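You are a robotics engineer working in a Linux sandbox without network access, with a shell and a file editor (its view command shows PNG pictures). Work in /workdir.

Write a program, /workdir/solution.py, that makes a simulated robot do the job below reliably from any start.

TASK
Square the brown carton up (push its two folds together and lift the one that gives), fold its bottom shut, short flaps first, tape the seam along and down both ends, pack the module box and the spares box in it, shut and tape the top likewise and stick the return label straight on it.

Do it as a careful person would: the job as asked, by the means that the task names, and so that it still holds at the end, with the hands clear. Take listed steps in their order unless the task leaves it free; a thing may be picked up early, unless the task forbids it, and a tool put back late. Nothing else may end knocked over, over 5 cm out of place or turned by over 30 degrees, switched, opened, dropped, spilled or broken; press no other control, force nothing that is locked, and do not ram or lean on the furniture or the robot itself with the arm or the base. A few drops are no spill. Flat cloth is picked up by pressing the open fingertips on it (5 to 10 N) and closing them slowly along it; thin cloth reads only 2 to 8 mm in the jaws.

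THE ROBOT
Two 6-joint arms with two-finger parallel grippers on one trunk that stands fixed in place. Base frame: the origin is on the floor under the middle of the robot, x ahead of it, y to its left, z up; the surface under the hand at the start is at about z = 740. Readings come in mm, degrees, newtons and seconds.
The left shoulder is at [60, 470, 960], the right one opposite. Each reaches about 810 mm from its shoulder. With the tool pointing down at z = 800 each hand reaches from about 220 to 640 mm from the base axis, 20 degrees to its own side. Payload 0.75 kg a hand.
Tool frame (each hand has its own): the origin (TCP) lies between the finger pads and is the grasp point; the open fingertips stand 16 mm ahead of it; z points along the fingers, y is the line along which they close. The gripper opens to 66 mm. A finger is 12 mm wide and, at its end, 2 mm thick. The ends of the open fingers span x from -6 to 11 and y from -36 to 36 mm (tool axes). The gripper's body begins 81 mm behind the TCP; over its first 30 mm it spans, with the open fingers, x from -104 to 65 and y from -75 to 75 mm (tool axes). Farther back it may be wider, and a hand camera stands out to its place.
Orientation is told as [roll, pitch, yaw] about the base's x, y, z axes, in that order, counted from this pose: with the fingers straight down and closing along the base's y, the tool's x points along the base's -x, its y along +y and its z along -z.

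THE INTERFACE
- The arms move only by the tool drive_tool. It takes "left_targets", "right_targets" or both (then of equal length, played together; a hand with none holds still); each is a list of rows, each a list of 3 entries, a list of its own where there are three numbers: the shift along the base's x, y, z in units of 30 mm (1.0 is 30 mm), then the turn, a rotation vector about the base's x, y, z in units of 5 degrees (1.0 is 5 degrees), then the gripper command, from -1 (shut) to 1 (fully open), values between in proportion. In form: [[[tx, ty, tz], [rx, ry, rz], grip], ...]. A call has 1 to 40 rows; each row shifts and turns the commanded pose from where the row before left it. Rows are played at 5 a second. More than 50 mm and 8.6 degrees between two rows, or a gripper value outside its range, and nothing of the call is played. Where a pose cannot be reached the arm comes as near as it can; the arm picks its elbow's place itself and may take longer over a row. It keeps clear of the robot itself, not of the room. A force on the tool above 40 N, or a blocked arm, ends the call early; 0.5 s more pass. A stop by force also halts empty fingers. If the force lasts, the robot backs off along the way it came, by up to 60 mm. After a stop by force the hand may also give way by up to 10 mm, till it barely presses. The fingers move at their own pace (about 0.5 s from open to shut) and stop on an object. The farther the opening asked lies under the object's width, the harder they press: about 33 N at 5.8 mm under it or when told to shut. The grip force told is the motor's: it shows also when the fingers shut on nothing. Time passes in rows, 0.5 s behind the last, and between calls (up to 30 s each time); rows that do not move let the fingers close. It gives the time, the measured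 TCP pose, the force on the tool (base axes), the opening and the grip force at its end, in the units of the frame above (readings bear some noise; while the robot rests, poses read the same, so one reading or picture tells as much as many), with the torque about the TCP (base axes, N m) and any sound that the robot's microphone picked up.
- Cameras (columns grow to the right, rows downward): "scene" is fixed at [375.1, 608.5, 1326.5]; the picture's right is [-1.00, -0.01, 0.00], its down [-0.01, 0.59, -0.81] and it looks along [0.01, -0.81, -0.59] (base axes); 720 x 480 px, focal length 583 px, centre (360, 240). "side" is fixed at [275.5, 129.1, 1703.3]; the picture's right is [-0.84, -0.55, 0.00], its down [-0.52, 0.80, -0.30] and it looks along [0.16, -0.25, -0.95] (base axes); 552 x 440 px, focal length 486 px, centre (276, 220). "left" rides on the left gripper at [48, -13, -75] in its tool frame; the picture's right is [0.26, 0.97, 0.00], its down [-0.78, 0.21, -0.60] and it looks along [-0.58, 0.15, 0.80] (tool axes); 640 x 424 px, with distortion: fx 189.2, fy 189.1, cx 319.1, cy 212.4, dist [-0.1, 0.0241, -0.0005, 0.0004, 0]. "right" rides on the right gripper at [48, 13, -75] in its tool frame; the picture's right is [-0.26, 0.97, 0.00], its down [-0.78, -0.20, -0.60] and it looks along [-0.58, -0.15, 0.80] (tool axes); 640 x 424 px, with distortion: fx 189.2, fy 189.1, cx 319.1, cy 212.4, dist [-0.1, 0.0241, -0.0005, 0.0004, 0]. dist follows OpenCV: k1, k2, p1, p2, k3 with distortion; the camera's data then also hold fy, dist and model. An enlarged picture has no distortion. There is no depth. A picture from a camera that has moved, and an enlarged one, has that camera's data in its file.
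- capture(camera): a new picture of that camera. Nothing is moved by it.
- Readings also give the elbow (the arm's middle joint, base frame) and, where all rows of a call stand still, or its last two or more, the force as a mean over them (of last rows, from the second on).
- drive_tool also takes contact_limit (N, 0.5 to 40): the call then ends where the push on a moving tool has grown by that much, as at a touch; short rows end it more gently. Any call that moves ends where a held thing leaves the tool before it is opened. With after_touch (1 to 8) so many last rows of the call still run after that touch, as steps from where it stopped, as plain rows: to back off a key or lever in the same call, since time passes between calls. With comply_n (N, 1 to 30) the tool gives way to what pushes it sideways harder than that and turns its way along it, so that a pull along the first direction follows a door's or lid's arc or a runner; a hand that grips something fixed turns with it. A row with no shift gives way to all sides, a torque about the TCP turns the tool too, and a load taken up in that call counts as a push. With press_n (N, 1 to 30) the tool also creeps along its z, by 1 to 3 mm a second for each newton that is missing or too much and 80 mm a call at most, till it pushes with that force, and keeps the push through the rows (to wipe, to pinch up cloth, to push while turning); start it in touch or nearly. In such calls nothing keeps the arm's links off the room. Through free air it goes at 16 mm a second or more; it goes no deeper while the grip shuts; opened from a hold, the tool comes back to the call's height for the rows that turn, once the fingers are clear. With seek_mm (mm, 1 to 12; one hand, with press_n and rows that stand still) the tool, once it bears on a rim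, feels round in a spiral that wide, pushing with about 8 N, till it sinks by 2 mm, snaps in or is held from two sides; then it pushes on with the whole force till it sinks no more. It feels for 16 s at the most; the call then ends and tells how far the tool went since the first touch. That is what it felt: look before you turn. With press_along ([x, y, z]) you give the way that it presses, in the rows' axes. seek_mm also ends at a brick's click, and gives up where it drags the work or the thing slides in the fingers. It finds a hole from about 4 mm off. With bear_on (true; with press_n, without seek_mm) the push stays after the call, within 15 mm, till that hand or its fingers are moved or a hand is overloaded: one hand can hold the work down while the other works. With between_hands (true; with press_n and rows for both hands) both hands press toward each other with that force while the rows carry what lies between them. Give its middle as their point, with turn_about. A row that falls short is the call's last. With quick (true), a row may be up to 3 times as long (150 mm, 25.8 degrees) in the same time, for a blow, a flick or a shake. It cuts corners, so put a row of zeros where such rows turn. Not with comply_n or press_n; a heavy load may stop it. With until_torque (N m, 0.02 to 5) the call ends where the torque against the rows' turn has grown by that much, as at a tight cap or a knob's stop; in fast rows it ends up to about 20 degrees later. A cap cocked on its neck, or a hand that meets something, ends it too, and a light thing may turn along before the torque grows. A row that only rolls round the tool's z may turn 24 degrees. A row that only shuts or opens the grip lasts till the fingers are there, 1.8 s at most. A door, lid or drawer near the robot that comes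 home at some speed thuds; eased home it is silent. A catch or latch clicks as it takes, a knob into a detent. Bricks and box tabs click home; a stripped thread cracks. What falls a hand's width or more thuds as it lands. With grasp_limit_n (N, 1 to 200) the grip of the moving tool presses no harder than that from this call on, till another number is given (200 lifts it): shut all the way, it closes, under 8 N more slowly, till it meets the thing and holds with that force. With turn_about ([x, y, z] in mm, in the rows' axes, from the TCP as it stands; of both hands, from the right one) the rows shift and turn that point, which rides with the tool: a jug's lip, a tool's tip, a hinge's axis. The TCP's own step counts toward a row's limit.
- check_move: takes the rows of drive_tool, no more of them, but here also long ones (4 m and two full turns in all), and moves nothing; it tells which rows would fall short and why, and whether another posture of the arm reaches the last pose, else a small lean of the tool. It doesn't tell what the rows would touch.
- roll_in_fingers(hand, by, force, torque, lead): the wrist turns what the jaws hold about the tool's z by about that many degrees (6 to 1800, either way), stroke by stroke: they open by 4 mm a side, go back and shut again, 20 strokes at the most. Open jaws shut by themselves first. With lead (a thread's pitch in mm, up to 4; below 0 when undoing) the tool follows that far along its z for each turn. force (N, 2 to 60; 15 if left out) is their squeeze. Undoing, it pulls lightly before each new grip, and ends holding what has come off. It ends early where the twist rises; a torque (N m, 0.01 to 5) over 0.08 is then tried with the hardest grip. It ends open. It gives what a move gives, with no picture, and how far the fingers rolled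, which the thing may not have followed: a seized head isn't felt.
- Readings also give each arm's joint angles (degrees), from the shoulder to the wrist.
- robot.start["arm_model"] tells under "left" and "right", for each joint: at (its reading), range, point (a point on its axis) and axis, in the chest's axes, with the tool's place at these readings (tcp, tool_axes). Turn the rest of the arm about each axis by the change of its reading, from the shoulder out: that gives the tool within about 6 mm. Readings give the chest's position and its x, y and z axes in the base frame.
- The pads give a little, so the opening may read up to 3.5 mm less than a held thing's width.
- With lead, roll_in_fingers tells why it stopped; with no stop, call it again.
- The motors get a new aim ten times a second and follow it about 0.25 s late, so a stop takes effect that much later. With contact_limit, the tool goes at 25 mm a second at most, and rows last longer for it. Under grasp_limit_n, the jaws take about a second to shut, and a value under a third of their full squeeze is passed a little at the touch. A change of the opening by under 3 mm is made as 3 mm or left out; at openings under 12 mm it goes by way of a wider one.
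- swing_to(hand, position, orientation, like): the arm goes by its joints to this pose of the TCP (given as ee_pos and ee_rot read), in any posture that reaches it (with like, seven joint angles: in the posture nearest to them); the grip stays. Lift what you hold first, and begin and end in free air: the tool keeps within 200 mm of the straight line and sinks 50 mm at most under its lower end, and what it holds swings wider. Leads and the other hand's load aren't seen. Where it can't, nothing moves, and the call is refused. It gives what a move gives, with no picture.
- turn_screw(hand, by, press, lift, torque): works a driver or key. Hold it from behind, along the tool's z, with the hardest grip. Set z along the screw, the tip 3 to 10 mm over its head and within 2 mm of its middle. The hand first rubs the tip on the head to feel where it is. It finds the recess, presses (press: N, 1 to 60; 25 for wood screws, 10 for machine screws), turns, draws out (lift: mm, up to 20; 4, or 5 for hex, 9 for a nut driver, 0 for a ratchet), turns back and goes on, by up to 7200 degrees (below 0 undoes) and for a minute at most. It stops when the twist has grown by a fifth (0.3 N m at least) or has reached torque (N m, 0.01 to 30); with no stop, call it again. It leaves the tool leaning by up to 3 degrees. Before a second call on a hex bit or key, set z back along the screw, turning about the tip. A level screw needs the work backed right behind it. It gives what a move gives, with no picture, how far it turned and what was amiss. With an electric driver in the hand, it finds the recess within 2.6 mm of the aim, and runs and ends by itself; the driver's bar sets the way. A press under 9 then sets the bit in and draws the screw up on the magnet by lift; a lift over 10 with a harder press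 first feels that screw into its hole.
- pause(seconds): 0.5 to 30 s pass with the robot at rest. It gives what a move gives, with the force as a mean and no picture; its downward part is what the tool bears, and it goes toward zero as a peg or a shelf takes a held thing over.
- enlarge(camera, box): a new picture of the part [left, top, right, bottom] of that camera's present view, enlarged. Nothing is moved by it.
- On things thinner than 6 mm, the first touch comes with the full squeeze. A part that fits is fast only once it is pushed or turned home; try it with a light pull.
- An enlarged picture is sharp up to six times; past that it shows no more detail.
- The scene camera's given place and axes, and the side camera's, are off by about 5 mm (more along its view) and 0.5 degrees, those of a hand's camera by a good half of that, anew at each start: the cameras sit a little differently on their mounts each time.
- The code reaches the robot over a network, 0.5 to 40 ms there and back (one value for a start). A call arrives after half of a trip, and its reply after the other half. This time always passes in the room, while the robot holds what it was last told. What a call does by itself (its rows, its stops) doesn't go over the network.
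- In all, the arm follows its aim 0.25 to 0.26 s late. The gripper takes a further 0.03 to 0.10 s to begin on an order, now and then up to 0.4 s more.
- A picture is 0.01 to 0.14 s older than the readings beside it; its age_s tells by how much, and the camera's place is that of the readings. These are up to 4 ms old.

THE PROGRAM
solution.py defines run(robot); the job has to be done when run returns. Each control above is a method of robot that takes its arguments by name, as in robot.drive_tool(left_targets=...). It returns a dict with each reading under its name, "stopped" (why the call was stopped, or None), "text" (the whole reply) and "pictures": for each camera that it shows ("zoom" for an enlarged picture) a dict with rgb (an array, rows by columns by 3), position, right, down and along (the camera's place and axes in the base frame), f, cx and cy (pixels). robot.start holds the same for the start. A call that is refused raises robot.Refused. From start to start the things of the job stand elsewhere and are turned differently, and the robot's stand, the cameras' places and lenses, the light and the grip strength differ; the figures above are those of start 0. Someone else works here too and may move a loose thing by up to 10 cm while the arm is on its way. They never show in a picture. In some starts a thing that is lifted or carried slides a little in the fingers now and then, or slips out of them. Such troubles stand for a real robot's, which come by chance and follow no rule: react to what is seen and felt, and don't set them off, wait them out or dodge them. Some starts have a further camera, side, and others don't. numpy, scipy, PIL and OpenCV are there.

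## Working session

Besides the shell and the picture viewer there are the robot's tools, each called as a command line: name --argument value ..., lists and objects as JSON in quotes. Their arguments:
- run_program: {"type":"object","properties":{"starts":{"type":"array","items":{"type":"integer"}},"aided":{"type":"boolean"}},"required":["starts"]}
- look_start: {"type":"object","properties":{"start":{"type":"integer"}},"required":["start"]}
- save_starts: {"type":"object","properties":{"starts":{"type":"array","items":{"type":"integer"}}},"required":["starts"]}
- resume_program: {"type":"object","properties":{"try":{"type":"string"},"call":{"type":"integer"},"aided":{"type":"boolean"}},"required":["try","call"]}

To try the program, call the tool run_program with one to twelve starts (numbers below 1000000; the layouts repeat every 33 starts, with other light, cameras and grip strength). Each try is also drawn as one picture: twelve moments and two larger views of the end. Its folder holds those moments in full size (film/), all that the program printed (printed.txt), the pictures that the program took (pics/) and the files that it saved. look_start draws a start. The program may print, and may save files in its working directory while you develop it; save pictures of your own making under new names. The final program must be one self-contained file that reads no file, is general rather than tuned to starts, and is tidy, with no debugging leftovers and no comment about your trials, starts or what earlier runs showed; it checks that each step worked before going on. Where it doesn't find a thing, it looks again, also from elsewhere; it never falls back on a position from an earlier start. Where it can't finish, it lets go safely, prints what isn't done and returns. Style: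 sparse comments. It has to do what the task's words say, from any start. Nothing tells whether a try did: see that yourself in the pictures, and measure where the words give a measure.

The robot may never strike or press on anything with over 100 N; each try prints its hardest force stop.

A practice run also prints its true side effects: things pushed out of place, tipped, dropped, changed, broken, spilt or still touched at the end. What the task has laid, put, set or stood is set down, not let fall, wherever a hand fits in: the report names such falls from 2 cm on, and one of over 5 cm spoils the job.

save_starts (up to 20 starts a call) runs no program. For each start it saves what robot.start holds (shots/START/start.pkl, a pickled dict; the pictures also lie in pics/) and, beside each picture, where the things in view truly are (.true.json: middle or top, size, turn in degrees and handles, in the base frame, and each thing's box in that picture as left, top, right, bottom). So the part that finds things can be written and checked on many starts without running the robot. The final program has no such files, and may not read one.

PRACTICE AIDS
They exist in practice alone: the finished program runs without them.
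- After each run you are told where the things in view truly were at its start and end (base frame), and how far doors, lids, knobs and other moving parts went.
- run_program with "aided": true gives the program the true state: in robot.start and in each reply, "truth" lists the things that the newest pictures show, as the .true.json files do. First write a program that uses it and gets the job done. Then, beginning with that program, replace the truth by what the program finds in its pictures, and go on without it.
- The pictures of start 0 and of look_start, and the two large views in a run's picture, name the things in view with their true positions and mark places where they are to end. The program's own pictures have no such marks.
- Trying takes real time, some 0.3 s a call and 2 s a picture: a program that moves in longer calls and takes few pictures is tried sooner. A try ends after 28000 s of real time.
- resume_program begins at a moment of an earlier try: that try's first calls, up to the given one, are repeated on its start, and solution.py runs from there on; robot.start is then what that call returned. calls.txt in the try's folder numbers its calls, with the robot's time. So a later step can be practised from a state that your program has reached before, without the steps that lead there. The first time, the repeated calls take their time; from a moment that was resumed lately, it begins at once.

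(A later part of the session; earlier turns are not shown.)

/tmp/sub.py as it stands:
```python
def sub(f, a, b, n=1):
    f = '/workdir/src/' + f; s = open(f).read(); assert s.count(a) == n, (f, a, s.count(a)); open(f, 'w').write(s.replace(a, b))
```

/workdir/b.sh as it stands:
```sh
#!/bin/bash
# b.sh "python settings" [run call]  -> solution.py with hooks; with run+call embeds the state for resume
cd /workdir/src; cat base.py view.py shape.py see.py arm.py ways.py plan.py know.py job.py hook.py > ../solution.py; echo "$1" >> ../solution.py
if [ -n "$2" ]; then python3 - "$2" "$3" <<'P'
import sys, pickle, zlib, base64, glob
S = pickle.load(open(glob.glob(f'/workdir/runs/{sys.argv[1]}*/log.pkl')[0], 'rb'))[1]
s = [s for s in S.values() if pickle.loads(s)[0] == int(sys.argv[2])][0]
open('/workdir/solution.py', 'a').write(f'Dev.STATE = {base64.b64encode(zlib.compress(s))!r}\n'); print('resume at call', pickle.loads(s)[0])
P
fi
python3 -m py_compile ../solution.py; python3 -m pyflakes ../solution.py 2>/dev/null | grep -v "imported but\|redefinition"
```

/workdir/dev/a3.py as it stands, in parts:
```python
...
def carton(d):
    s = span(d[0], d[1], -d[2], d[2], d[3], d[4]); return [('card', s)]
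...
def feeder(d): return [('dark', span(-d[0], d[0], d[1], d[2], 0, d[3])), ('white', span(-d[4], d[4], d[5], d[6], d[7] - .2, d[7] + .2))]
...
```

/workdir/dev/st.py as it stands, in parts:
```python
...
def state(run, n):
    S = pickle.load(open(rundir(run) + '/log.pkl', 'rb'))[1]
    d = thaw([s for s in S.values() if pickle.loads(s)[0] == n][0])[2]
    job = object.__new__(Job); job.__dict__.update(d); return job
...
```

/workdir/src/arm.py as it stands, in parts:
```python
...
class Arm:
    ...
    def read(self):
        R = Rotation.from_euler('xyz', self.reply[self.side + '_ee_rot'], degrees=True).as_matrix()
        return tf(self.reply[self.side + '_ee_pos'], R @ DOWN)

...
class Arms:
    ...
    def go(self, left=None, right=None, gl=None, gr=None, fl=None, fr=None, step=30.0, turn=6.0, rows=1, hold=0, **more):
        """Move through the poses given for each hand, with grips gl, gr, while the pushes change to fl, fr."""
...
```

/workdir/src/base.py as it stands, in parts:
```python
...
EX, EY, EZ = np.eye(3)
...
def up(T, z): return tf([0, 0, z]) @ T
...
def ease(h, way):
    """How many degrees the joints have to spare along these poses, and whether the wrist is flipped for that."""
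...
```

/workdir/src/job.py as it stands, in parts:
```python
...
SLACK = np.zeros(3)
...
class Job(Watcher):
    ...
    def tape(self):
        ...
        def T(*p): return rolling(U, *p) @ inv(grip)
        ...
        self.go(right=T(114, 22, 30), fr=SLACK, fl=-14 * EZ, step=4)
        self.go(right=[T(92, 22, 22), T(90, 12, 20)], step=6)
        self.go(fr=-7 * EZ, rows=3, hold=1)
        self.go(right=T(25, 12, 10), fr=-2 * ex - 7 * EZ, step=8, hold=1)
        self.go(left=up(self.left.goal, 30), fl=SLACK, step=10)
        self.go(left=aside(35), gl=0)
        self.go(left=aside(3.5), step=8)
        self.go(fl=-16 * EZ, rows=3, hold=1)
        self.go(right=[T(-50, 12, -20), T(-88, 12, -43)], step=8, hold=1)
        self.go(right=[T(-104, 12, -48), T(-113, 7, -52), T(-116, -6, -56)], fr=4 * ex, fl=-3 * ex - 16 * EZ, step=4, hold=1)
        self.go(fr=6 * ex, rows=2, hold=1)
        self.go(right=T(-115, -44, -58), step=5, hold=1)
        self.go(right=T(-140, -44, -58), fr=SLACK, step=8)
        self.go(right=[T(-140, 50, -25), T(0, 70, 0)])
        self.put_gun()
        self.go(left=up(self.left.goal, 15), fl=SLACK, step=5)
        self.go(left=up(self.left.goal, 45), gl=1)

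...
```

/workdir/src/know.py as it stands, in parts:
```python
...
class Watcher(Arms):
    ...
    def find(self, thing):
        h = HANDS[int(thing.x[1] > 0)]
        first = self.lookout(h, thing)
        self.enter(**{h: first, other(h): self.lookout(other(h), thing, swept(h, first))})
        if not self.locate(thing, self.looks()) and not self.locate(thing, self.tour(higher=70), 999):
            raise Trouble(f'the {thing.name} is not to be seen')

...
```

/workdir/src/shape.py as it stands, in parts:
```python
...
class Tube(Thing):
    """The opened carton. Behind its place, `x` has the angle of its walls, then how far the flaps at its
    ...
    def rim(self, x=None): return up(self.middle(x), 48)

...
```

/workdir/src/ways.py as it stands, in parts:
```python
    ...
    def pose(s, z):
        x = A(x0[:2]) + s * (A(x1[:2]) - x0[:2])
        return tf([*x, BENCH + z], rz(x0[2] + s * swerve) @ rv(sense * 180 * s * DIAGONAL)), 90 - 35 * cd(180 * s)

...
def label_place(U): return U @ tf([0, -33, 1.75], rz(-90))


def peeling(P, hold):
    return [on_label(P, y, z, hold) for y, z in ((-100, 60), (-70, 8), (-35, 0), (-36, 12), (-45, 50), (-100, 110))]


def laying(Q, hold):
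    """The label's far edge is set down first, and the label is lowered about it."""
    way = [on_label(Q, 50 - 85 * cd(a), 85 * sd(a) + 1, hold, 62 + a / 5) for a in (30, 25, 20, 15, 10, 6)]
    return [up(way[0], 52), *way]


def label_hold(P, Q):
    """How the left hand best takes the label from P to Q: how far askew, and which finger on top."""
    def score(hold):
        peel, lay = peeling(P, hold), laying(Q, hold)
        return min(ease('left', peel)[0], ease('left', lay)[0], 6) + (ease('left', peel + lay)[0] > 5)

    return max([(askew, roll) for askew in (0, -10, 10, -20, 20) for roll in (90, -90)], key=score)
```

resume_program --try "runs/090_start28" --call 380 --aided true

```text
start 28: the program ran to its end; ended at 1009 s after 117 calls; force stops 0; side effects: rc label is still touched; rc label does not stay where it was left; picture: runs/093_start28/film.png
truly, at the start (base frame, mm): brown carton middle [359.0, -160.0, 742.0], turned -90.0 degrees; module box middle [288.0, 29.0, 755.0], turned 1.0 degrees; brown carton inside top [317.0, -160.0, 813.0], turned -90.0 degrees; spares box middle [296.0, 159.0, 756.0], turned -97.0 degrees; return label middle [446.0, 105.0, 815.0], turned -68.0 degrees; label feeder middle [477.0, 117.0, 777.0], turned -68.0 degrees; brown carton back wall middle [358.0, -300.0, 751.0], turned to 178.0 degrees (shut 90.0, open 0.0); brown carton left wall middle [359.0, -130.0, 748.0], turned to 2.0 degrees (shut 90.0, open 0.0); brown carton back bottom flap middle [274.0, -300.0, 751.0], turned to 0.0 degrees (shut 90.0, open 0.0); brown carton back top flap middle [442.0, -301.0, 751.0], turned to 0.0 degrees (shut 90.0, open 0.0); brown carton right wall middle [358.0, -330.0, 744.0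], turned to 2.0 degrees (shut 90.0, open 0.0); brown carton front bottom flap middle [275.0, -160.0, 742.0], turned to 0.0 degrees (shut 90.0, open 0.0); brown carton left bottom flap middle [279.0, -130.0, 748.0], turned to 0.0 degrees (shut 90.0, open 0.0); power socket middle [325.0, 310.0, 749.0], turned 3.0 degrees; guide pin middle [390.0, 310.0, 753.0], turned -87.0 degrees; brown carton front top flap middle [443.0, -161.0, 742.0], turned to 0.0 degrees (shut 90.0, open 0.0)
truly, at the end (base frame, mm): brown carton middle [429.0, -123.0, 790.0], turned -46.0 degrees; module box middle [377.0, -173.0, 762.0], turned -46.0 degrees; spares box middle [378.0, -174.0, 793.0], turned 134.0 degrees; return label middle [202.0, -223.0, 865.0], turned 88.0 degrees; brown carton left top flap middle [331.0, -126.0, 834.0], turned to 90.0 degrees (shut 90.0, open 0.0); brown carton back top flap middle [351.0, -198.0, 838.0], turned to 90.3 degrees (shut 90.0, open 0.0); brown carton back wall middle [325.0, -222.0, 790.0], turned to 89.5 degrees (shut 90.0, open 0.0); brown carton left wall middle [306.0, -100.0, 790.0], turned to 90.5 degrees (shut 90.0, open 0.0); brown carton left bottom flap middle [331.0, -126.0, 745.0], turned to 89.7 degrees (shut 90.0, open 0.0); brown carton front top flap middle [404.0, -148.0, 838.0], turned to 90.3 degrees (shut 90.0, open 0.0); brown carton right top flap middle [424.0, -220.0, 834.0], turned to 90.0 degrees (shut 90.0, open 0.0); brown carton right wall middle [448.0, -246.0, 790.0], turned to 90.5 degrees (shut 90.0, open 0.0); brown carton right bottom flap middle [424.0, -220.0, 745.0], turned to 89.7 degrees (shut 90.0, open 0.0); label feeder middle [477.0, 117.0, 777.0], turned -68.0 degrees; blue tape gun middle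 [514.0, -557.0, 769.0], turned 7.0 degrees
truly, parts that move: brown carton back wall turns from 90 (shut) to 0 (open) degrees: 178 at the start, 89.2 to 178 on the way, 89.5 at the end; brown carton left wall turns from 90 (shut) to 0 (open) degrees: 2 at the start, 2 to 90.8 on the way, 90.5 at the end; brown carton back bottom flap turns from 90 (shut) to 0 (open) degrees: 0 at the start, 0 to 90.3 on the way, 90 at the end; brown carton back top flap turns from 90 (shut) to 0 (open) degrees: 0 at the start, -59.2 to 90.3 on the way, 90.3 at the end; brown carton right wall turns from 90 (shut) to 0 (open) degrees: 2 at the start, 2 to 90.8 on the way, 90.5 at the end; brown carton front bottom flap turns from 90 (shut) to 0 (open) degrees: 0 at the start, 0 to 90.2 on the way, 90 at the end; brown carton left bottom flap turns from 90 (shut) to 0 (open) degrees: 0 at the start, 0 to 89.9 on the way, 89.7 at the end; brown carton front top flap turns from 90 (shut) to 0 (open) degrees: 0 at the start, -57.1 to 90.3 on the way, 90.3 at the end
[494] 9 swing_to was refused: it found no way there; nothing moved
Not done 9
```

```bash
cd /workdir; W=170 ./L 093 389 393; W=170 ./L 093 440 458;  W=200 ./L 093 488 500
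```

```text
[389] shut:1470 l [278 -125 892] e[0 0 1] F[-3 14 1] | r [427 -232 890] e[1 0 0] F[11 7 -2] o
[390] shut:1471 l [288 -136 892] e[1 -1 3] F[-5 17 0] | r [417 -222 889] e[2 -1 0] F[13 4 -1] o
[391] shut:1472 l [308 -153 830] e[2 2 1] 1d F[3 -9 3] | r [388 -190 824] e[2 0 -1] F[2 2 7] o
[392] shut:1474 r [379 -184 818] e[3 -5 -2] 1d F[3 1 6] o
[393] shut:1475 l [278 -126 932] e[1 -1 -3] F[4 -17 -2] | r [378 -183 816] e[2 -4 -4] 1d F[7 4 7] o
[440] tape:1547 r [560 -337 925] e[0 -1 -3] F[16 -2 -8] w21.8
[441] tape:1548 l [339 -131 845] e[1 5 0] 1d F[-6 18 20] o | r [555 -335 928] e[-5 1 1] 2d F[10 -5 -9] w22.0 heard: rip
[442] tape:1549 r [555 -333 958] e[-5 3 -2] 2d F[4 -3 -12] w22.2 heard: rip
[443] tape:1550 l [339 -131 845] e[1 5 0] 1d F[-2 4 24] o | r [551 -327 993] e[0 1 -4] 1d F[15 -2 -7] w22.0
[444] tape:1551 r [517 -293 1005] e[0 0 0] 1d F[14 0 -2] w22.0
[445] tape:1552 r [516 -294 1003] e[0 -2 -2] 1d F[4 1 0] w21.8 heard: rip
[446] tape:1553 r [446 -224 1014] e[-5 2 -4] 2d F[10 1 2] w22.0 heard: rip, rip, rip
[447] tape:1554 l [340 -135 869] e[1 1 -6] 1d F[2 -4 -6] o
[448] tape:1555 l [370 -85 875] e[3 2 1] 1d F[-9 11 2] w33.0
[449] tape:1556 l [368 -84 846] e[1 2 3] 1d F[1 -1 5] w33.0
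[450] tape:1557 l [369 -84 845] e[1 2 2] 1d F[1 -2 20] w33.0
[451] tape:1558 r [255 -32 998] e[-5 1 -5] 2d F[-1 -9 3] w22.0 heard: rip, rip, rip, rip, rip
[452] tape:1559 l [369 -84 845] e[1 2 2] 2d F[7 -8 20] w33.0 | r [222 5 966] e[4 -5 7] 2d F[0 -7 1] w21.8
[453] tape:1560 r [222 4 966] e[4 -5 7] 2d F[-4 0 0] w21.8
[454] tape:1561 r [205 17 937] e[-10 6 21] 8d F[-8 8 12] w22.5
[455] tape:1562 r [198 27 918] e[0 -2 2] F[2 -13 -1] w22.0
[456] tape:1563 r [414 -187 1082] e[2 0 -3] F[-8 -5 -8] w22.0 heard: snap
[456] MARK put_gun
[457] put_gu:1524 r [511 -372 1032] e[28 208 221] 87d F[2 0 -11] w22.0
[458] put_gu:1524 r [486 -580 813] e[3 1 2] F[-3 1 0] w22.0
[488] label:1678 l [412 95 825] e[1 1 -2] 1d F[5 -11 -8]
[489] label:1679 l [403 90 863] e[-1 0 -2] 1d F[4 -10 -7]
[490] label:1680 l [351 69 924] e[-1 -1 -1] 1d F[1 -2 -7]
[491] label:1682 r [286 -259 988] e[2 -1 -1] F[5 5 2] w49.8
[492] label:1682 l [196 -159 932] e[-3 37 47] 56d F[0 -1 3]
[493] label:1682 l [199 -194 884] e[0 1 0] F[0 -1 4]
[494] TROUBLE swing_to was refused: it found no way there; nothing moved label:1682 approach:1279 enter:834 hop:808 call:1752 call:749
[497] MARK let_go
```

```bash
cd /workdir/src; cat > /tmp/e.py <<'E'
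from sub import sub
sub('job.py', """        self.go(right=[T(-50, 12, -20), T(-88, 12, -43)], step=8, hold=1)
        self.go(right=[T(-104, 12, -48), T(-113, 7, -52), T(-116, -6, -56)], fr=4 * ex, fl=-3 * ex - 16 * EZ, step=4, hold=1)
        self.go(fr=6 * ex, rows=2, hold=1)
        self.go(right=T(-115, -44, -58), step=5, hold=1)
""", """        self.go(right=[T(-50, 12, -20), T(-90, 12, -44)], step=8, hold=1)
        self.go(right=[T(-112, 15, -50), T(-124, 3, -55), T(-124, -14, -58)], fr=SLACK, fl=-3 * ex - 16 * EZ, step=5, hold=1)
        self.go(right=T(-115, -14, -58), fr=6 * ex, rows=4, hold=1)
        self.go(right=T(-115, -45, -58), step=5, hold=1)
""")
sub('job.py', "T(-140, -44, -58)", "T(-140, -45, -58)")
sub('ways.py', """        peel, lay = peeling(P, hold), laying(Q, hold)
        return min(ease('left', peel)[0], ease('left', lay)[0], 6) + (ease('left', peel + lay)[0] > 5)
""", """        (a, flipped), (b, still) = ease('left', peeling(P, hold)), ease('left', laying(Q, hold))
        return min(a, b, 8) + 4 * (flipped == still)
""")
E
PYTHONPATH=/tmp python3 /tmp/e.py; cd ..; grep -n "STEP\|MARK" runs/093*/log.txt; cat > /tmp/a.py <<'E'
exec(open('/workdir/dev/st.py').read())
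j=state('090',472)
P=up(j.feeder.pose(),75); Q=label_place(j.carton.rim()); print(label_hold(P,Q))
E
python3 /tmp/a.py
```

```text
1:[380] STEP 8 shutting and taping its top
2:[380] MARK shut
34:[419] MARK tape
68:[456] MARK put_gun
80:[469] STEP 9 labelling it
102:[497] MARK let_go
(0, -90)
```

```bash
cd /workdir; ./b.sh "Dev.tries = 1; Dev.watch = ()" 093 419
```

```text
resume at call 419
```

resume_program --try "runs/093_start28" --call 419 --aided true

```text
start 28: the program ran to its end; ended at 846 s after 14 calls; force stops 1, the hardest at 51 N; side effects: rc carton back top is still touched; picture: runs/094_start28/film.png
truly, at the start (base frame, mm): brown carton middle [359.0, -160.0, 742.0], turned -90.0 degrees; module box middle [288.0, 29.0, 755.0], turned 1.0 degrees; brown carton inside top [317.0, -160.0, 813.0], turned -90.0 degrees; spares box middle [296.0, 159.0, 756.0], turned -97.0 degrees; return label middle [446.0, 105.0, 815.0], turned -68.0 degrees; label feeder middle [477.0, 117.0, 777.0], turned -68.0 degrees; brown carton back wall middle [358.0, -300.0, 751.0], turned to 178.0 degrees (shut 90.0, open 0.0); brown carton left wall middle [359.0, -130.0, 748.0], turned to 2.0 degrees (shut 90.0, open 0.0); brown carton back bottom flap middle [274.0, -300.0, 751.0], turned to 0.0 degrees (shut 90.0, open 0.0); brown carton back top flap middle [442.0, -301.0, 751.0], turned to 0.0 degrees (shut 90.0, open 0.0); brown carton right wall middle [358.0, -330.0, 744.0], turned to 2.0 degrees (shut 90.0, open 0.0); brown carton front bottom flap middle [275.0, -160.0, 742.0], turned to 0.0 degrees (shut 90.0, open 0.0); brown carton left bottom flap middle [279.0, -130.0, 748.0], turned to 0.0 degrees (shut 90.0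, open 0.0); power socket middle [325.0, 310.0, 749.0], turned 3.0 degrees; guide pin middle [390.0, 310.0, 753.0], turned -87.0 degrees; brown carton front top flap middle [443.0, -161.0, 742.0], turned to 0.0 degrees (shut 90.0, open 0.0)
truly, at the end (base frame, mm): brown carton middle [427.0, -119.0, 790.0], turned -48.0 degrees; spares box middle [375.0, -167.0, 793.0], turned 132.0 degrees; return label middle [446.0, 105.0, 815.0], turned -68.0 degrees; brown carton front top flap middle [407.0, -138.0, 860.0], turned to 51.4 degrees (shut 90.0, open 0.0); brown carton back top flap middle [344.0, -192.0, 852.0], turned to 66.2 degrees (shut 90.0, open 0.0); brown carton left top flap middle [329.0, -118.0, 835.0], turned to 88.4 degrees (shut 90.0, open 0.0); brown carton right top flap middle [419.0, -215.0, 836.0], turned to 87.7 degrees (shut 90.0, open 0.0); brown carton left wall middle [305.0, -92.0, 790.0], turned to 90.8 degrees (shut 90.0, open 0.0); brown carton back wall middle [320.0, -214.0, 790.0], turned to 89.2 degrees (shut 90.0, open 0.0); brown carton right wall middle [442.0, -242.0, 790.0], turned to 90.8 degrees (shut 90.0, open 0.0); brown carton front bottom flap middle [401.0, -143.0, 742.0], turned to 90.0 degrees (shut 90.0, open 0.0); brown carton right bottom flap middle [419.0, -215.0, 745.0], turned to 89.7 degrees (shut 90.0, open 0.0); label feeder middle [477.0, 117.0, 777.0], turned -68.0 degrees; leaflet middle [729.0, -167.0, 873.0], turned -96.0 degrees; blue tape gun middle [514.0, -561.0, 769.0], turned 6.0 degrees
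truly, parts that move: brown carton back wall turns from 90 (shut) to 0 (open) degrees: 178 at the start, 89.2 to 178 on the way, 89.2 at the end; brown carton left wall turns from 90 (shut) to 0 (open) degrees: 2 at the start, 2 to 90.8 on the way, 90.8 at the end; brown carton back bottom flap turns from 90 (shut) to 0 (open) degrees: 0 at the start, 0 to 90.2 on the way, 90 at the end; brown carton back top flap turns from 90 (shut) to 0 (open) degrees: 0 at the start, -27.6 to 90.3 on the way, 66.2 at the end; brown carton right wall turns from 90 (shut) to 0 (open) degrees: 2 at the start, 2 to 90.8 on the way, 90.8 at the end; brown carton front bottom flap turns from 90 (shut) to 0 (open) degrees: 0 at the start, 0 to 90.2 on the way, 90 at the end; brown carton left bottom flap turns from 90 (shut) to 0 (open) degrees: 0 at the start, 0 to 89.9 on the way, 89.7 at the end; brown carton front top flap turns from 90 (shut) to 0 (open) degrees: 0 at the start, -26.6 to 89 on the way, 51.4 at the end
[430] 8 stopped in row 12 (right hand): the force on the tool passed its limit at 51 N (the readings are from after th
Not done 8
```

```bash
cd /workdir; W=220 ./L 094 419 440; grep "TROUBLE" runs/094*/log.txt; sed -n '430p;431p' runs/094*/calls.txt | cut -c1-200; wc -l runs/09[34]*/calls.txt
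```

```text
[419] STEP 8 shutting and taping its top
[419] MARK shut
[420] shut:1466 l [334 -135 845] e[-4 2 0] 1d F[0 -5 19] | r [286 -263 991] e[1 -2 1] F[5 5 3] o
[421] shut:1467 l [259 -105 920] e[-6 10 -37] 5d F[2 -3 -5]
[422] shut:1467 r [434 -236 939] e[0 0 1] F[-10 -6 -2] o
[425] SEE carton upright [373 -168 -48 90 92 90 94 90] m0.86 n210 err [-2 1 0 1 39 3 43 2] z790 up1.000
[426] shut:1467 l [259 -93 925] e[-4 10 -32] 5d F[4 -17 -1] | r [427 -231 939] e[1 1 0] F[11 7 -1] o
[427] shut:1467 l [260 -91 865] e[-4 12 -23] 4d F[1 -1 4] | r [427 -231 888] e[1 1 0] F[1 2 4] o
[428] shut:1470 l [269 -102 867] e[-4 12 -24] 4d F[-3 13 1] | r [419 -224 889] e[0 0 -2] F[11 7 -2] o
[429] shut:1471 l [292 -125 900] e[9 -1 10] 2d F[-3 12 2] | r [402 -205 888] e[-7 9 -2] 1d F[10 8 -1] o
[430] shut:1472 l [296 -155 852] e[-4 -11 23] 3d F[-3 11 0] | r [389 -177 855] e[9 4 30] 3d F[-1 -2 -1] o stopped: stopped in row 12 (right hand): the force on the tool passed its limit at 51 N 
[430] TROUBLE stopped in row 12 (right hand): the force on the tool passed its limit at 51 N 
[433] MARK let_go
[430] TROUBLE stopped in row 12 (right hand): the force on the tool passed its limit at 51 N (the readings are from after the stop); the commanded pose is now the measured one seal:1569 g:1850 shut:1472 go:775 check:794
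430 846.0 s drive_tool
431 846.0 s capture
  496 runs/093_start28/calls.txt
  433 runs/094_start28/calls.txt
  929 total
```

View /workdir/runs/094_start28/film.png

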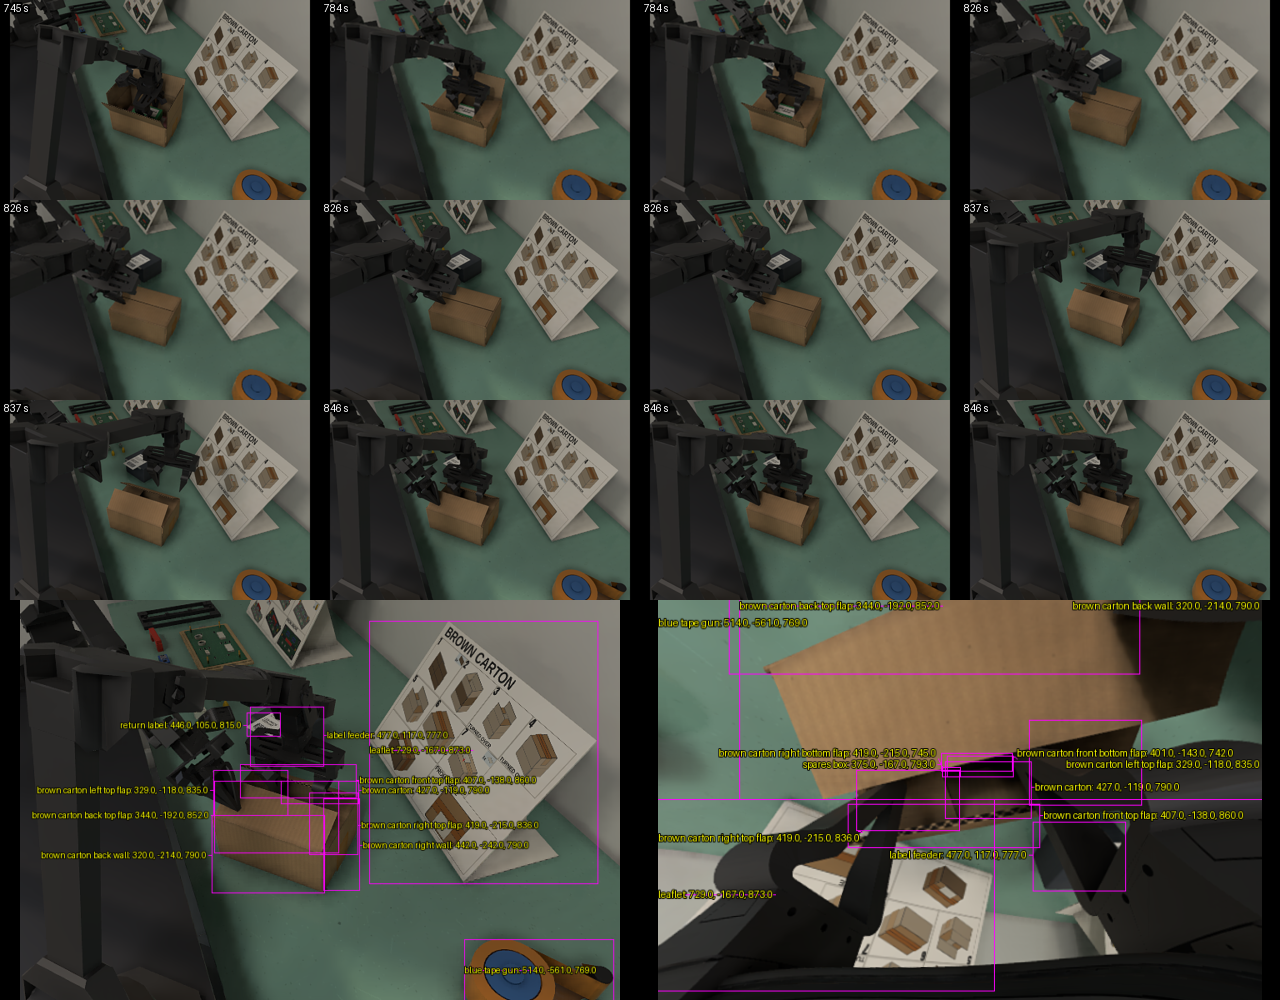

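```bash
cd /workdir; cat >> src/hook.py <<'E'
def only_tape(job):
    job.tape(); job.carton = Tube(job.carton.state, job.carton.x, 90, [90] * 4, taped=True); job.find(job.carton)
E
./b.sh "Dev.tries = 1; Dev.instead = only_tape" 093 419
```

```text
resume at call 419
```

resume_program --try "runs/093_start28" --call 419

```text
start 28: the program ran to its end; ended at 1047 s after 113 calls; force stops 0; side effects: none; picture: runs/095_start28/film.png
truly, at the start (base frame, mm): brown carton middle [359.0, -160.0, 742.0], turned -90.0 degrees; module box middle [288.0, 29.0, 755.0], turned 1.0 degrees; brown carton inside top [317.0, -160.0, 813.0], turned -90.0 degrees; spares box middle [296.0, 159.0, 756.0], turned -97.0 degrees; return label middle [446.0, 105.0, 815.0], turned -68.0 degrees; label feeder middle [477.0, 117.0, 777.0], turned -68.0 degrees; brown carton back wall middle [358.0, -300.0, 751.0], turned to 178.0 degrees (shut 90.0, open 0.0); brown carton left wall middle [359.0, -130.0, 748.0], turned to 2.0 degrees (shut 90.0, open 0.0); brown carton back bottom flap middle [274.0, -300.0, 751.0], turned to 0.0 degrees (shut 90.0, open 0.0); brown carton back top flap middle [442.0, -301.0, 751.0], turned to 0.0 degrees (shut 90.0, open 0.0); brown carton right wall middle [358.0, -330.0, 744.0], turned to 2.0 degrees (shut 90.0, open 0.0); brown carton front bottom flap middle [275.0, -160.0, 742.0], turned to 0.0 degrees (shut 90.0, open 0.0); brown carton left bottom flap middle [279.0, -130.0, 748.0], turned to 0.0 degrees (shut 90.0, open 0.0); power socket middle [325.0, 310.0, 749.0], turned 3.0 degrees; guide pin middle [390.0, 310.0, 753.0], turned -87.0 degrees; brown carton front top flap middle [443.0, -161.0,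 742.0], turned to 0.0 degrees (shut 90.0, open 0.0)
truly, at the end (base frame, mm): brown carton middle [430.0, -123.0, 790.0], turned -45.0 degrees; return label middle [353.0, -197.0, 840.0], turned -136.0 degrees; brown carton left top flap middle [332.0, -126.0, 834.0], turned to 89.9 degrees (shut 90.0, open 0.0); brown carton back top flap middle [352.0, -198.0, 838.0], turned to 90.3 degrees (shut 90.0, open 0.0); brown carton front top flap middle [405.0, -148.0, 838.0], turned to 90.2 degrees (shut 90.0, open 0.0); brown carton left wall middle [307.0, -101.0, 790.0], turned to 90.5 degrees (shut 90.0, open 0.0); brown carton back wall middle [327.0, -223.0, 790.0], turned to 89.5 degrees (shut 90.0, open 0.0); brown carton right top flap middle [425.0, -220.0, 834.0], turned to 89.9 degrees (shut 90.0, open 0.0); brown carton right wall middle [450.0, -245.0, 790.0], turned to 90.5 degrees (shut 90.0, open 0.0); label feeder middle [477.0, 117.0, 777.0], turned -68.0 degrees; power socket middle [325.0, 310.0, 749.0], turned 3.0 degrees; guide pin middle [390.0, 310.0, 753.0], turned -87.0 degrees
truly, parts that move: brown carton back wall turns from 90 (shut) to 0 (open) degrees: 178 at the start, 89.2 to 178 on the way, 89.5 at the end; brown carton left wall turns from 90 (shut) to 0 (open) degrees: 2 at the start, 2 to 90.8 on the way, 90.5 at the end; brown carton back bottom flap turns from 90 (shut) to 0 (open) degrees: 0 at the start, 0 to 90 on the way, 90 at the end; brown carton back top flap turns from 90 (shut) to 0 (open) degrees: 0 at the start, 0 to 90.3 on the way, 90.3 at the end; brown carton right wall turns from 90 (shut) to 0 (open) degrees: 2 at the start, 2 to 90.8 on the way, 90.5 at the end; brown carton front bottom flap turns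 from 90 (shut) to 0 (open) degrees: 0 at the start, 0 to 0 on the way, 0 at the end; brown carton left bottom flap turns from 90 (shut) to 0 (open) degrees: 0 at the start, 0 to 0 on the way, 0 at the end; brown carton front top flap turns from 90 (shut) to 0 (open) degrees: 0 at the start, 0 to 90.3 on the way, 90.2 at the end
```

View /workdir/runs/095_start28/film.png

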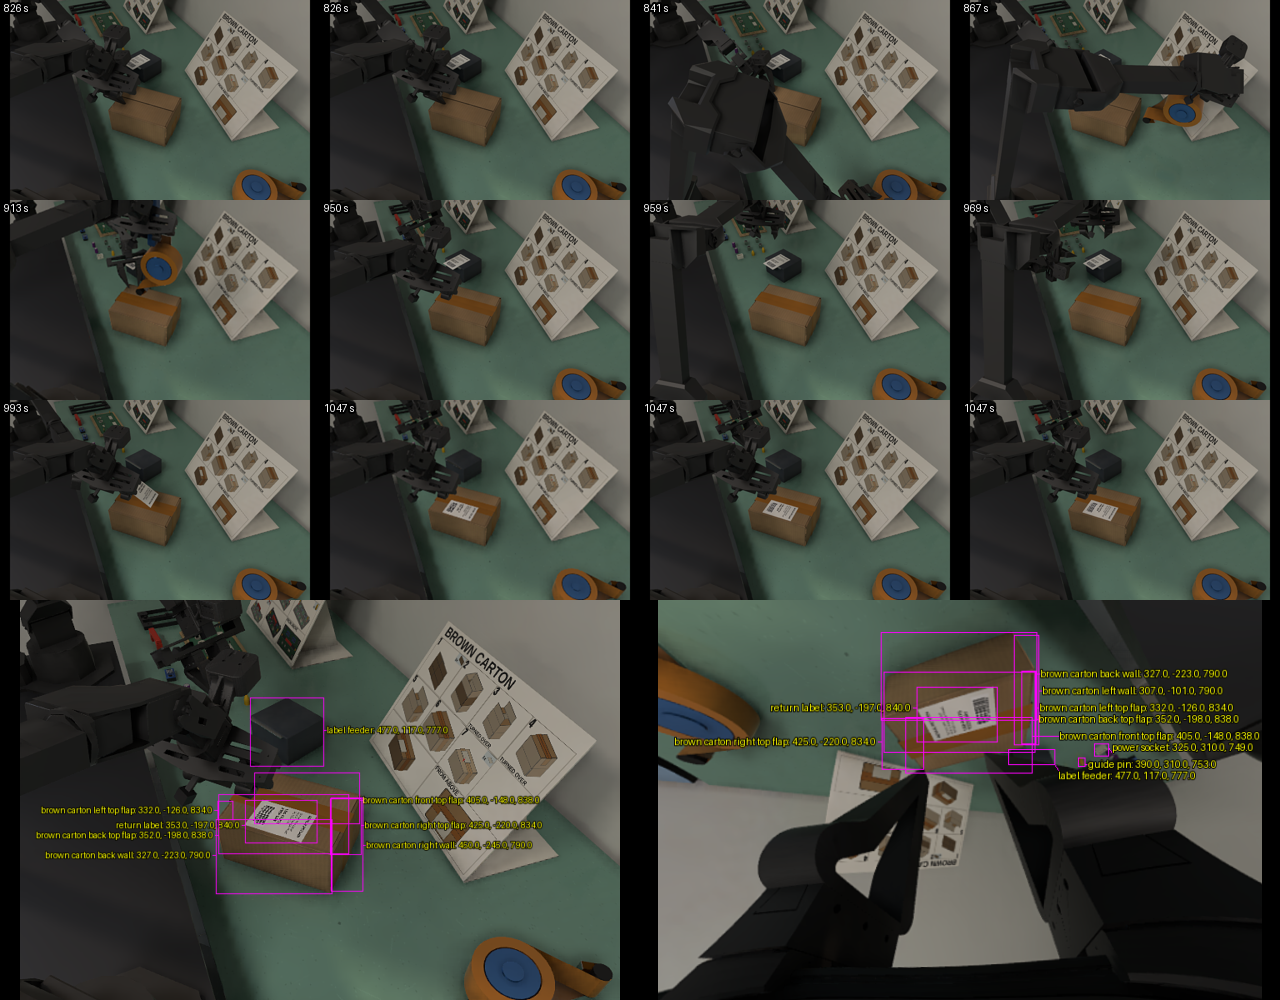

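```bash
cd /workdir; W=150 ./L 095 451 457; W=150 ./L 095 491 540
```

```text
[451] tape:1556 l [369 -84 846] e[1 2 3] 1d F[2 -1 5] w33.0
[452] tape:1557 l [369 -84 845] e[1 2 2] 1d F[5 -6 23] w33.0
[453] tape:1558 r [249 -30 997] e[-7 1 -3] 2d F[1 -11 0] w22.0 heard: rip, rip, rip, rip, rip
[454] tape:1559 l [369 -84 845] e[1 2 2] 2d F[9 -10 21] w33.0 | r [209 16 951] e[0 -2 5] 1d F[1 -13 -2] w21.8
[455] tape:1560 r [217 6 952] e[2 -4 6] 1d F[-6 18 -7] w22.0 heard: rip
[456] tape:1561 r [217 6 923] e[2 -5 8] 1d F[-4 6 2] w22.0 heard: rip
[457] tape:1562 r [197 27 921] e[0 -2 6] 1d F[2 -13 -2] w22.0
[491] label:1680 l [352 70 921] e[0 0 -4] F[1 -2 -6]
[492] label:1682 r [287 -261 989] e[1 -3 -1] F[5 6 3] w50.0
[493] label:1682 l [337 -178 939] e[0 1 2] 1d F[-3 12 3]
[496] SEE carton upright [377 -173 -46 90 90 90 90 90] m0.98 n201 
[497] label:1682 l [338 -178 938] e[1 1 1] F[1 -6 -1]
[498] label:1695 l [336 -176 899] e[-1 3 0] F[0 0 2]
[499] label:1696 l [338 -177 895] e[1 2 -4] F[-3 12 3]
[500] label:1696 l [338 -178 897] e[1 1 -2] F[-2 1 -4]
[501] label:1696 l [338 -179 898] e[1 0 0] F[1 -2 -4]
[502] label:1697 l [329 -172 850] e[0 -1 -1] F[-2 8 5]
[503] label:1698 r [287 -262 988] e[1 -4 -2] F[4 1 0] w36.0
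[504] label:1699 r [383 -224 901] e[1 0 0] F[-8 -4 -1] w36.0
[505] pat:1689 r [382 -224 856] e[0 0 0] F[2 0 3] w36.0
[506] pat:1690 r [382 -224 845] e[1 0 1] F[2 0 7] w35.8
[507] pat:1691 r [383 -224 845] e[1 0 1] F[7 2 15] w36.0
[508] lift:1693 r [382 -226 855] e[1 -1 -1] 1d F[1 0 -6] w36.0
[509] pat:1689 r [363 -207 856] e[-1 -1 0] F[12 5 -3] w36.0
[510] pat:1690 r [364 -206 845] e[0 0 1] F[2 -1 8] w35.8
[511] pat:1691 r [364 -206 845] e[0 0 1] F[-4 -3 16] w35.8
[512] label:1703 l [328 -172 849] e[-1 -2 -6] F[0 -2 -7] w13.0
[513] label:1704 l [304 -148 849] e[-1 -2 -6] F[4 -13 -8] w13.0
[514] label:1705 l [268 -114 919] e[-2 -4 -2] F[3 -12 -5] w13.0
[515] lift:1693 r [365 -206 854] e[1 0 -2] F[0 0 -5] w36.0
[516] pat:1689 r [347 -189 854] e[0 -1 -2] F[10 6 -3] w36.0
[517] pat:1690 r [347 -189 845] e[0 0 1] F[3 1 6] w35.8
[518] pat:1691 r [347 -189 845] e[1 0 1] F[2 1 14] w35.8
[519] lift:1693 r [347 -189 856] e[1 -1 -1] F[0 -1 -7] w36.0
[520] pat:1689 r [332 -175 856] e[-1 -1 0] 1d F[10 7 -3] w36.0
[521] pat:1690 r [332 -175 845] e[0 -1 1] F[0 -1 8] w35.5
[522] pat:1691 r [332 -175 845] e[0 0 1] F[3 -1 18] w35.5
[523] lift:1693 r [333 -175 854] e[0 -1 -2] F[2 1 -6] w36.0
[524] pat:1689 r [322 -164 855] e[-1 0 -2] 1d F[10 7 -2] w36.0
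[525] pat:1690 r [322 -164 845] e[-1 0 1] F[2 0 10] w36.0
[526] pat:1691 r [322 -164 845] e[-1 0 1] F[0 -1 17] w36.0
[527] label:1709 r [322 -164 931] e[-1 1 -1] F[0 1 -5] w36.0
[528] label:1710 r [287 -259 990] e[1 -1 0] F[6 5 3] w36.0
[529] label:1710 l [322 -60 990] e[0 0 1] F[-6 12 -4] w13.0
[532] SEE carton upright [377 -173 -45 90 90 90 90 90] m0.98 n245 
```

```bash
cd /workdir; ./b.sh "Dev.tries = 1; Dev.watch = ('open_folds',)"
```

```text
(no output)
```

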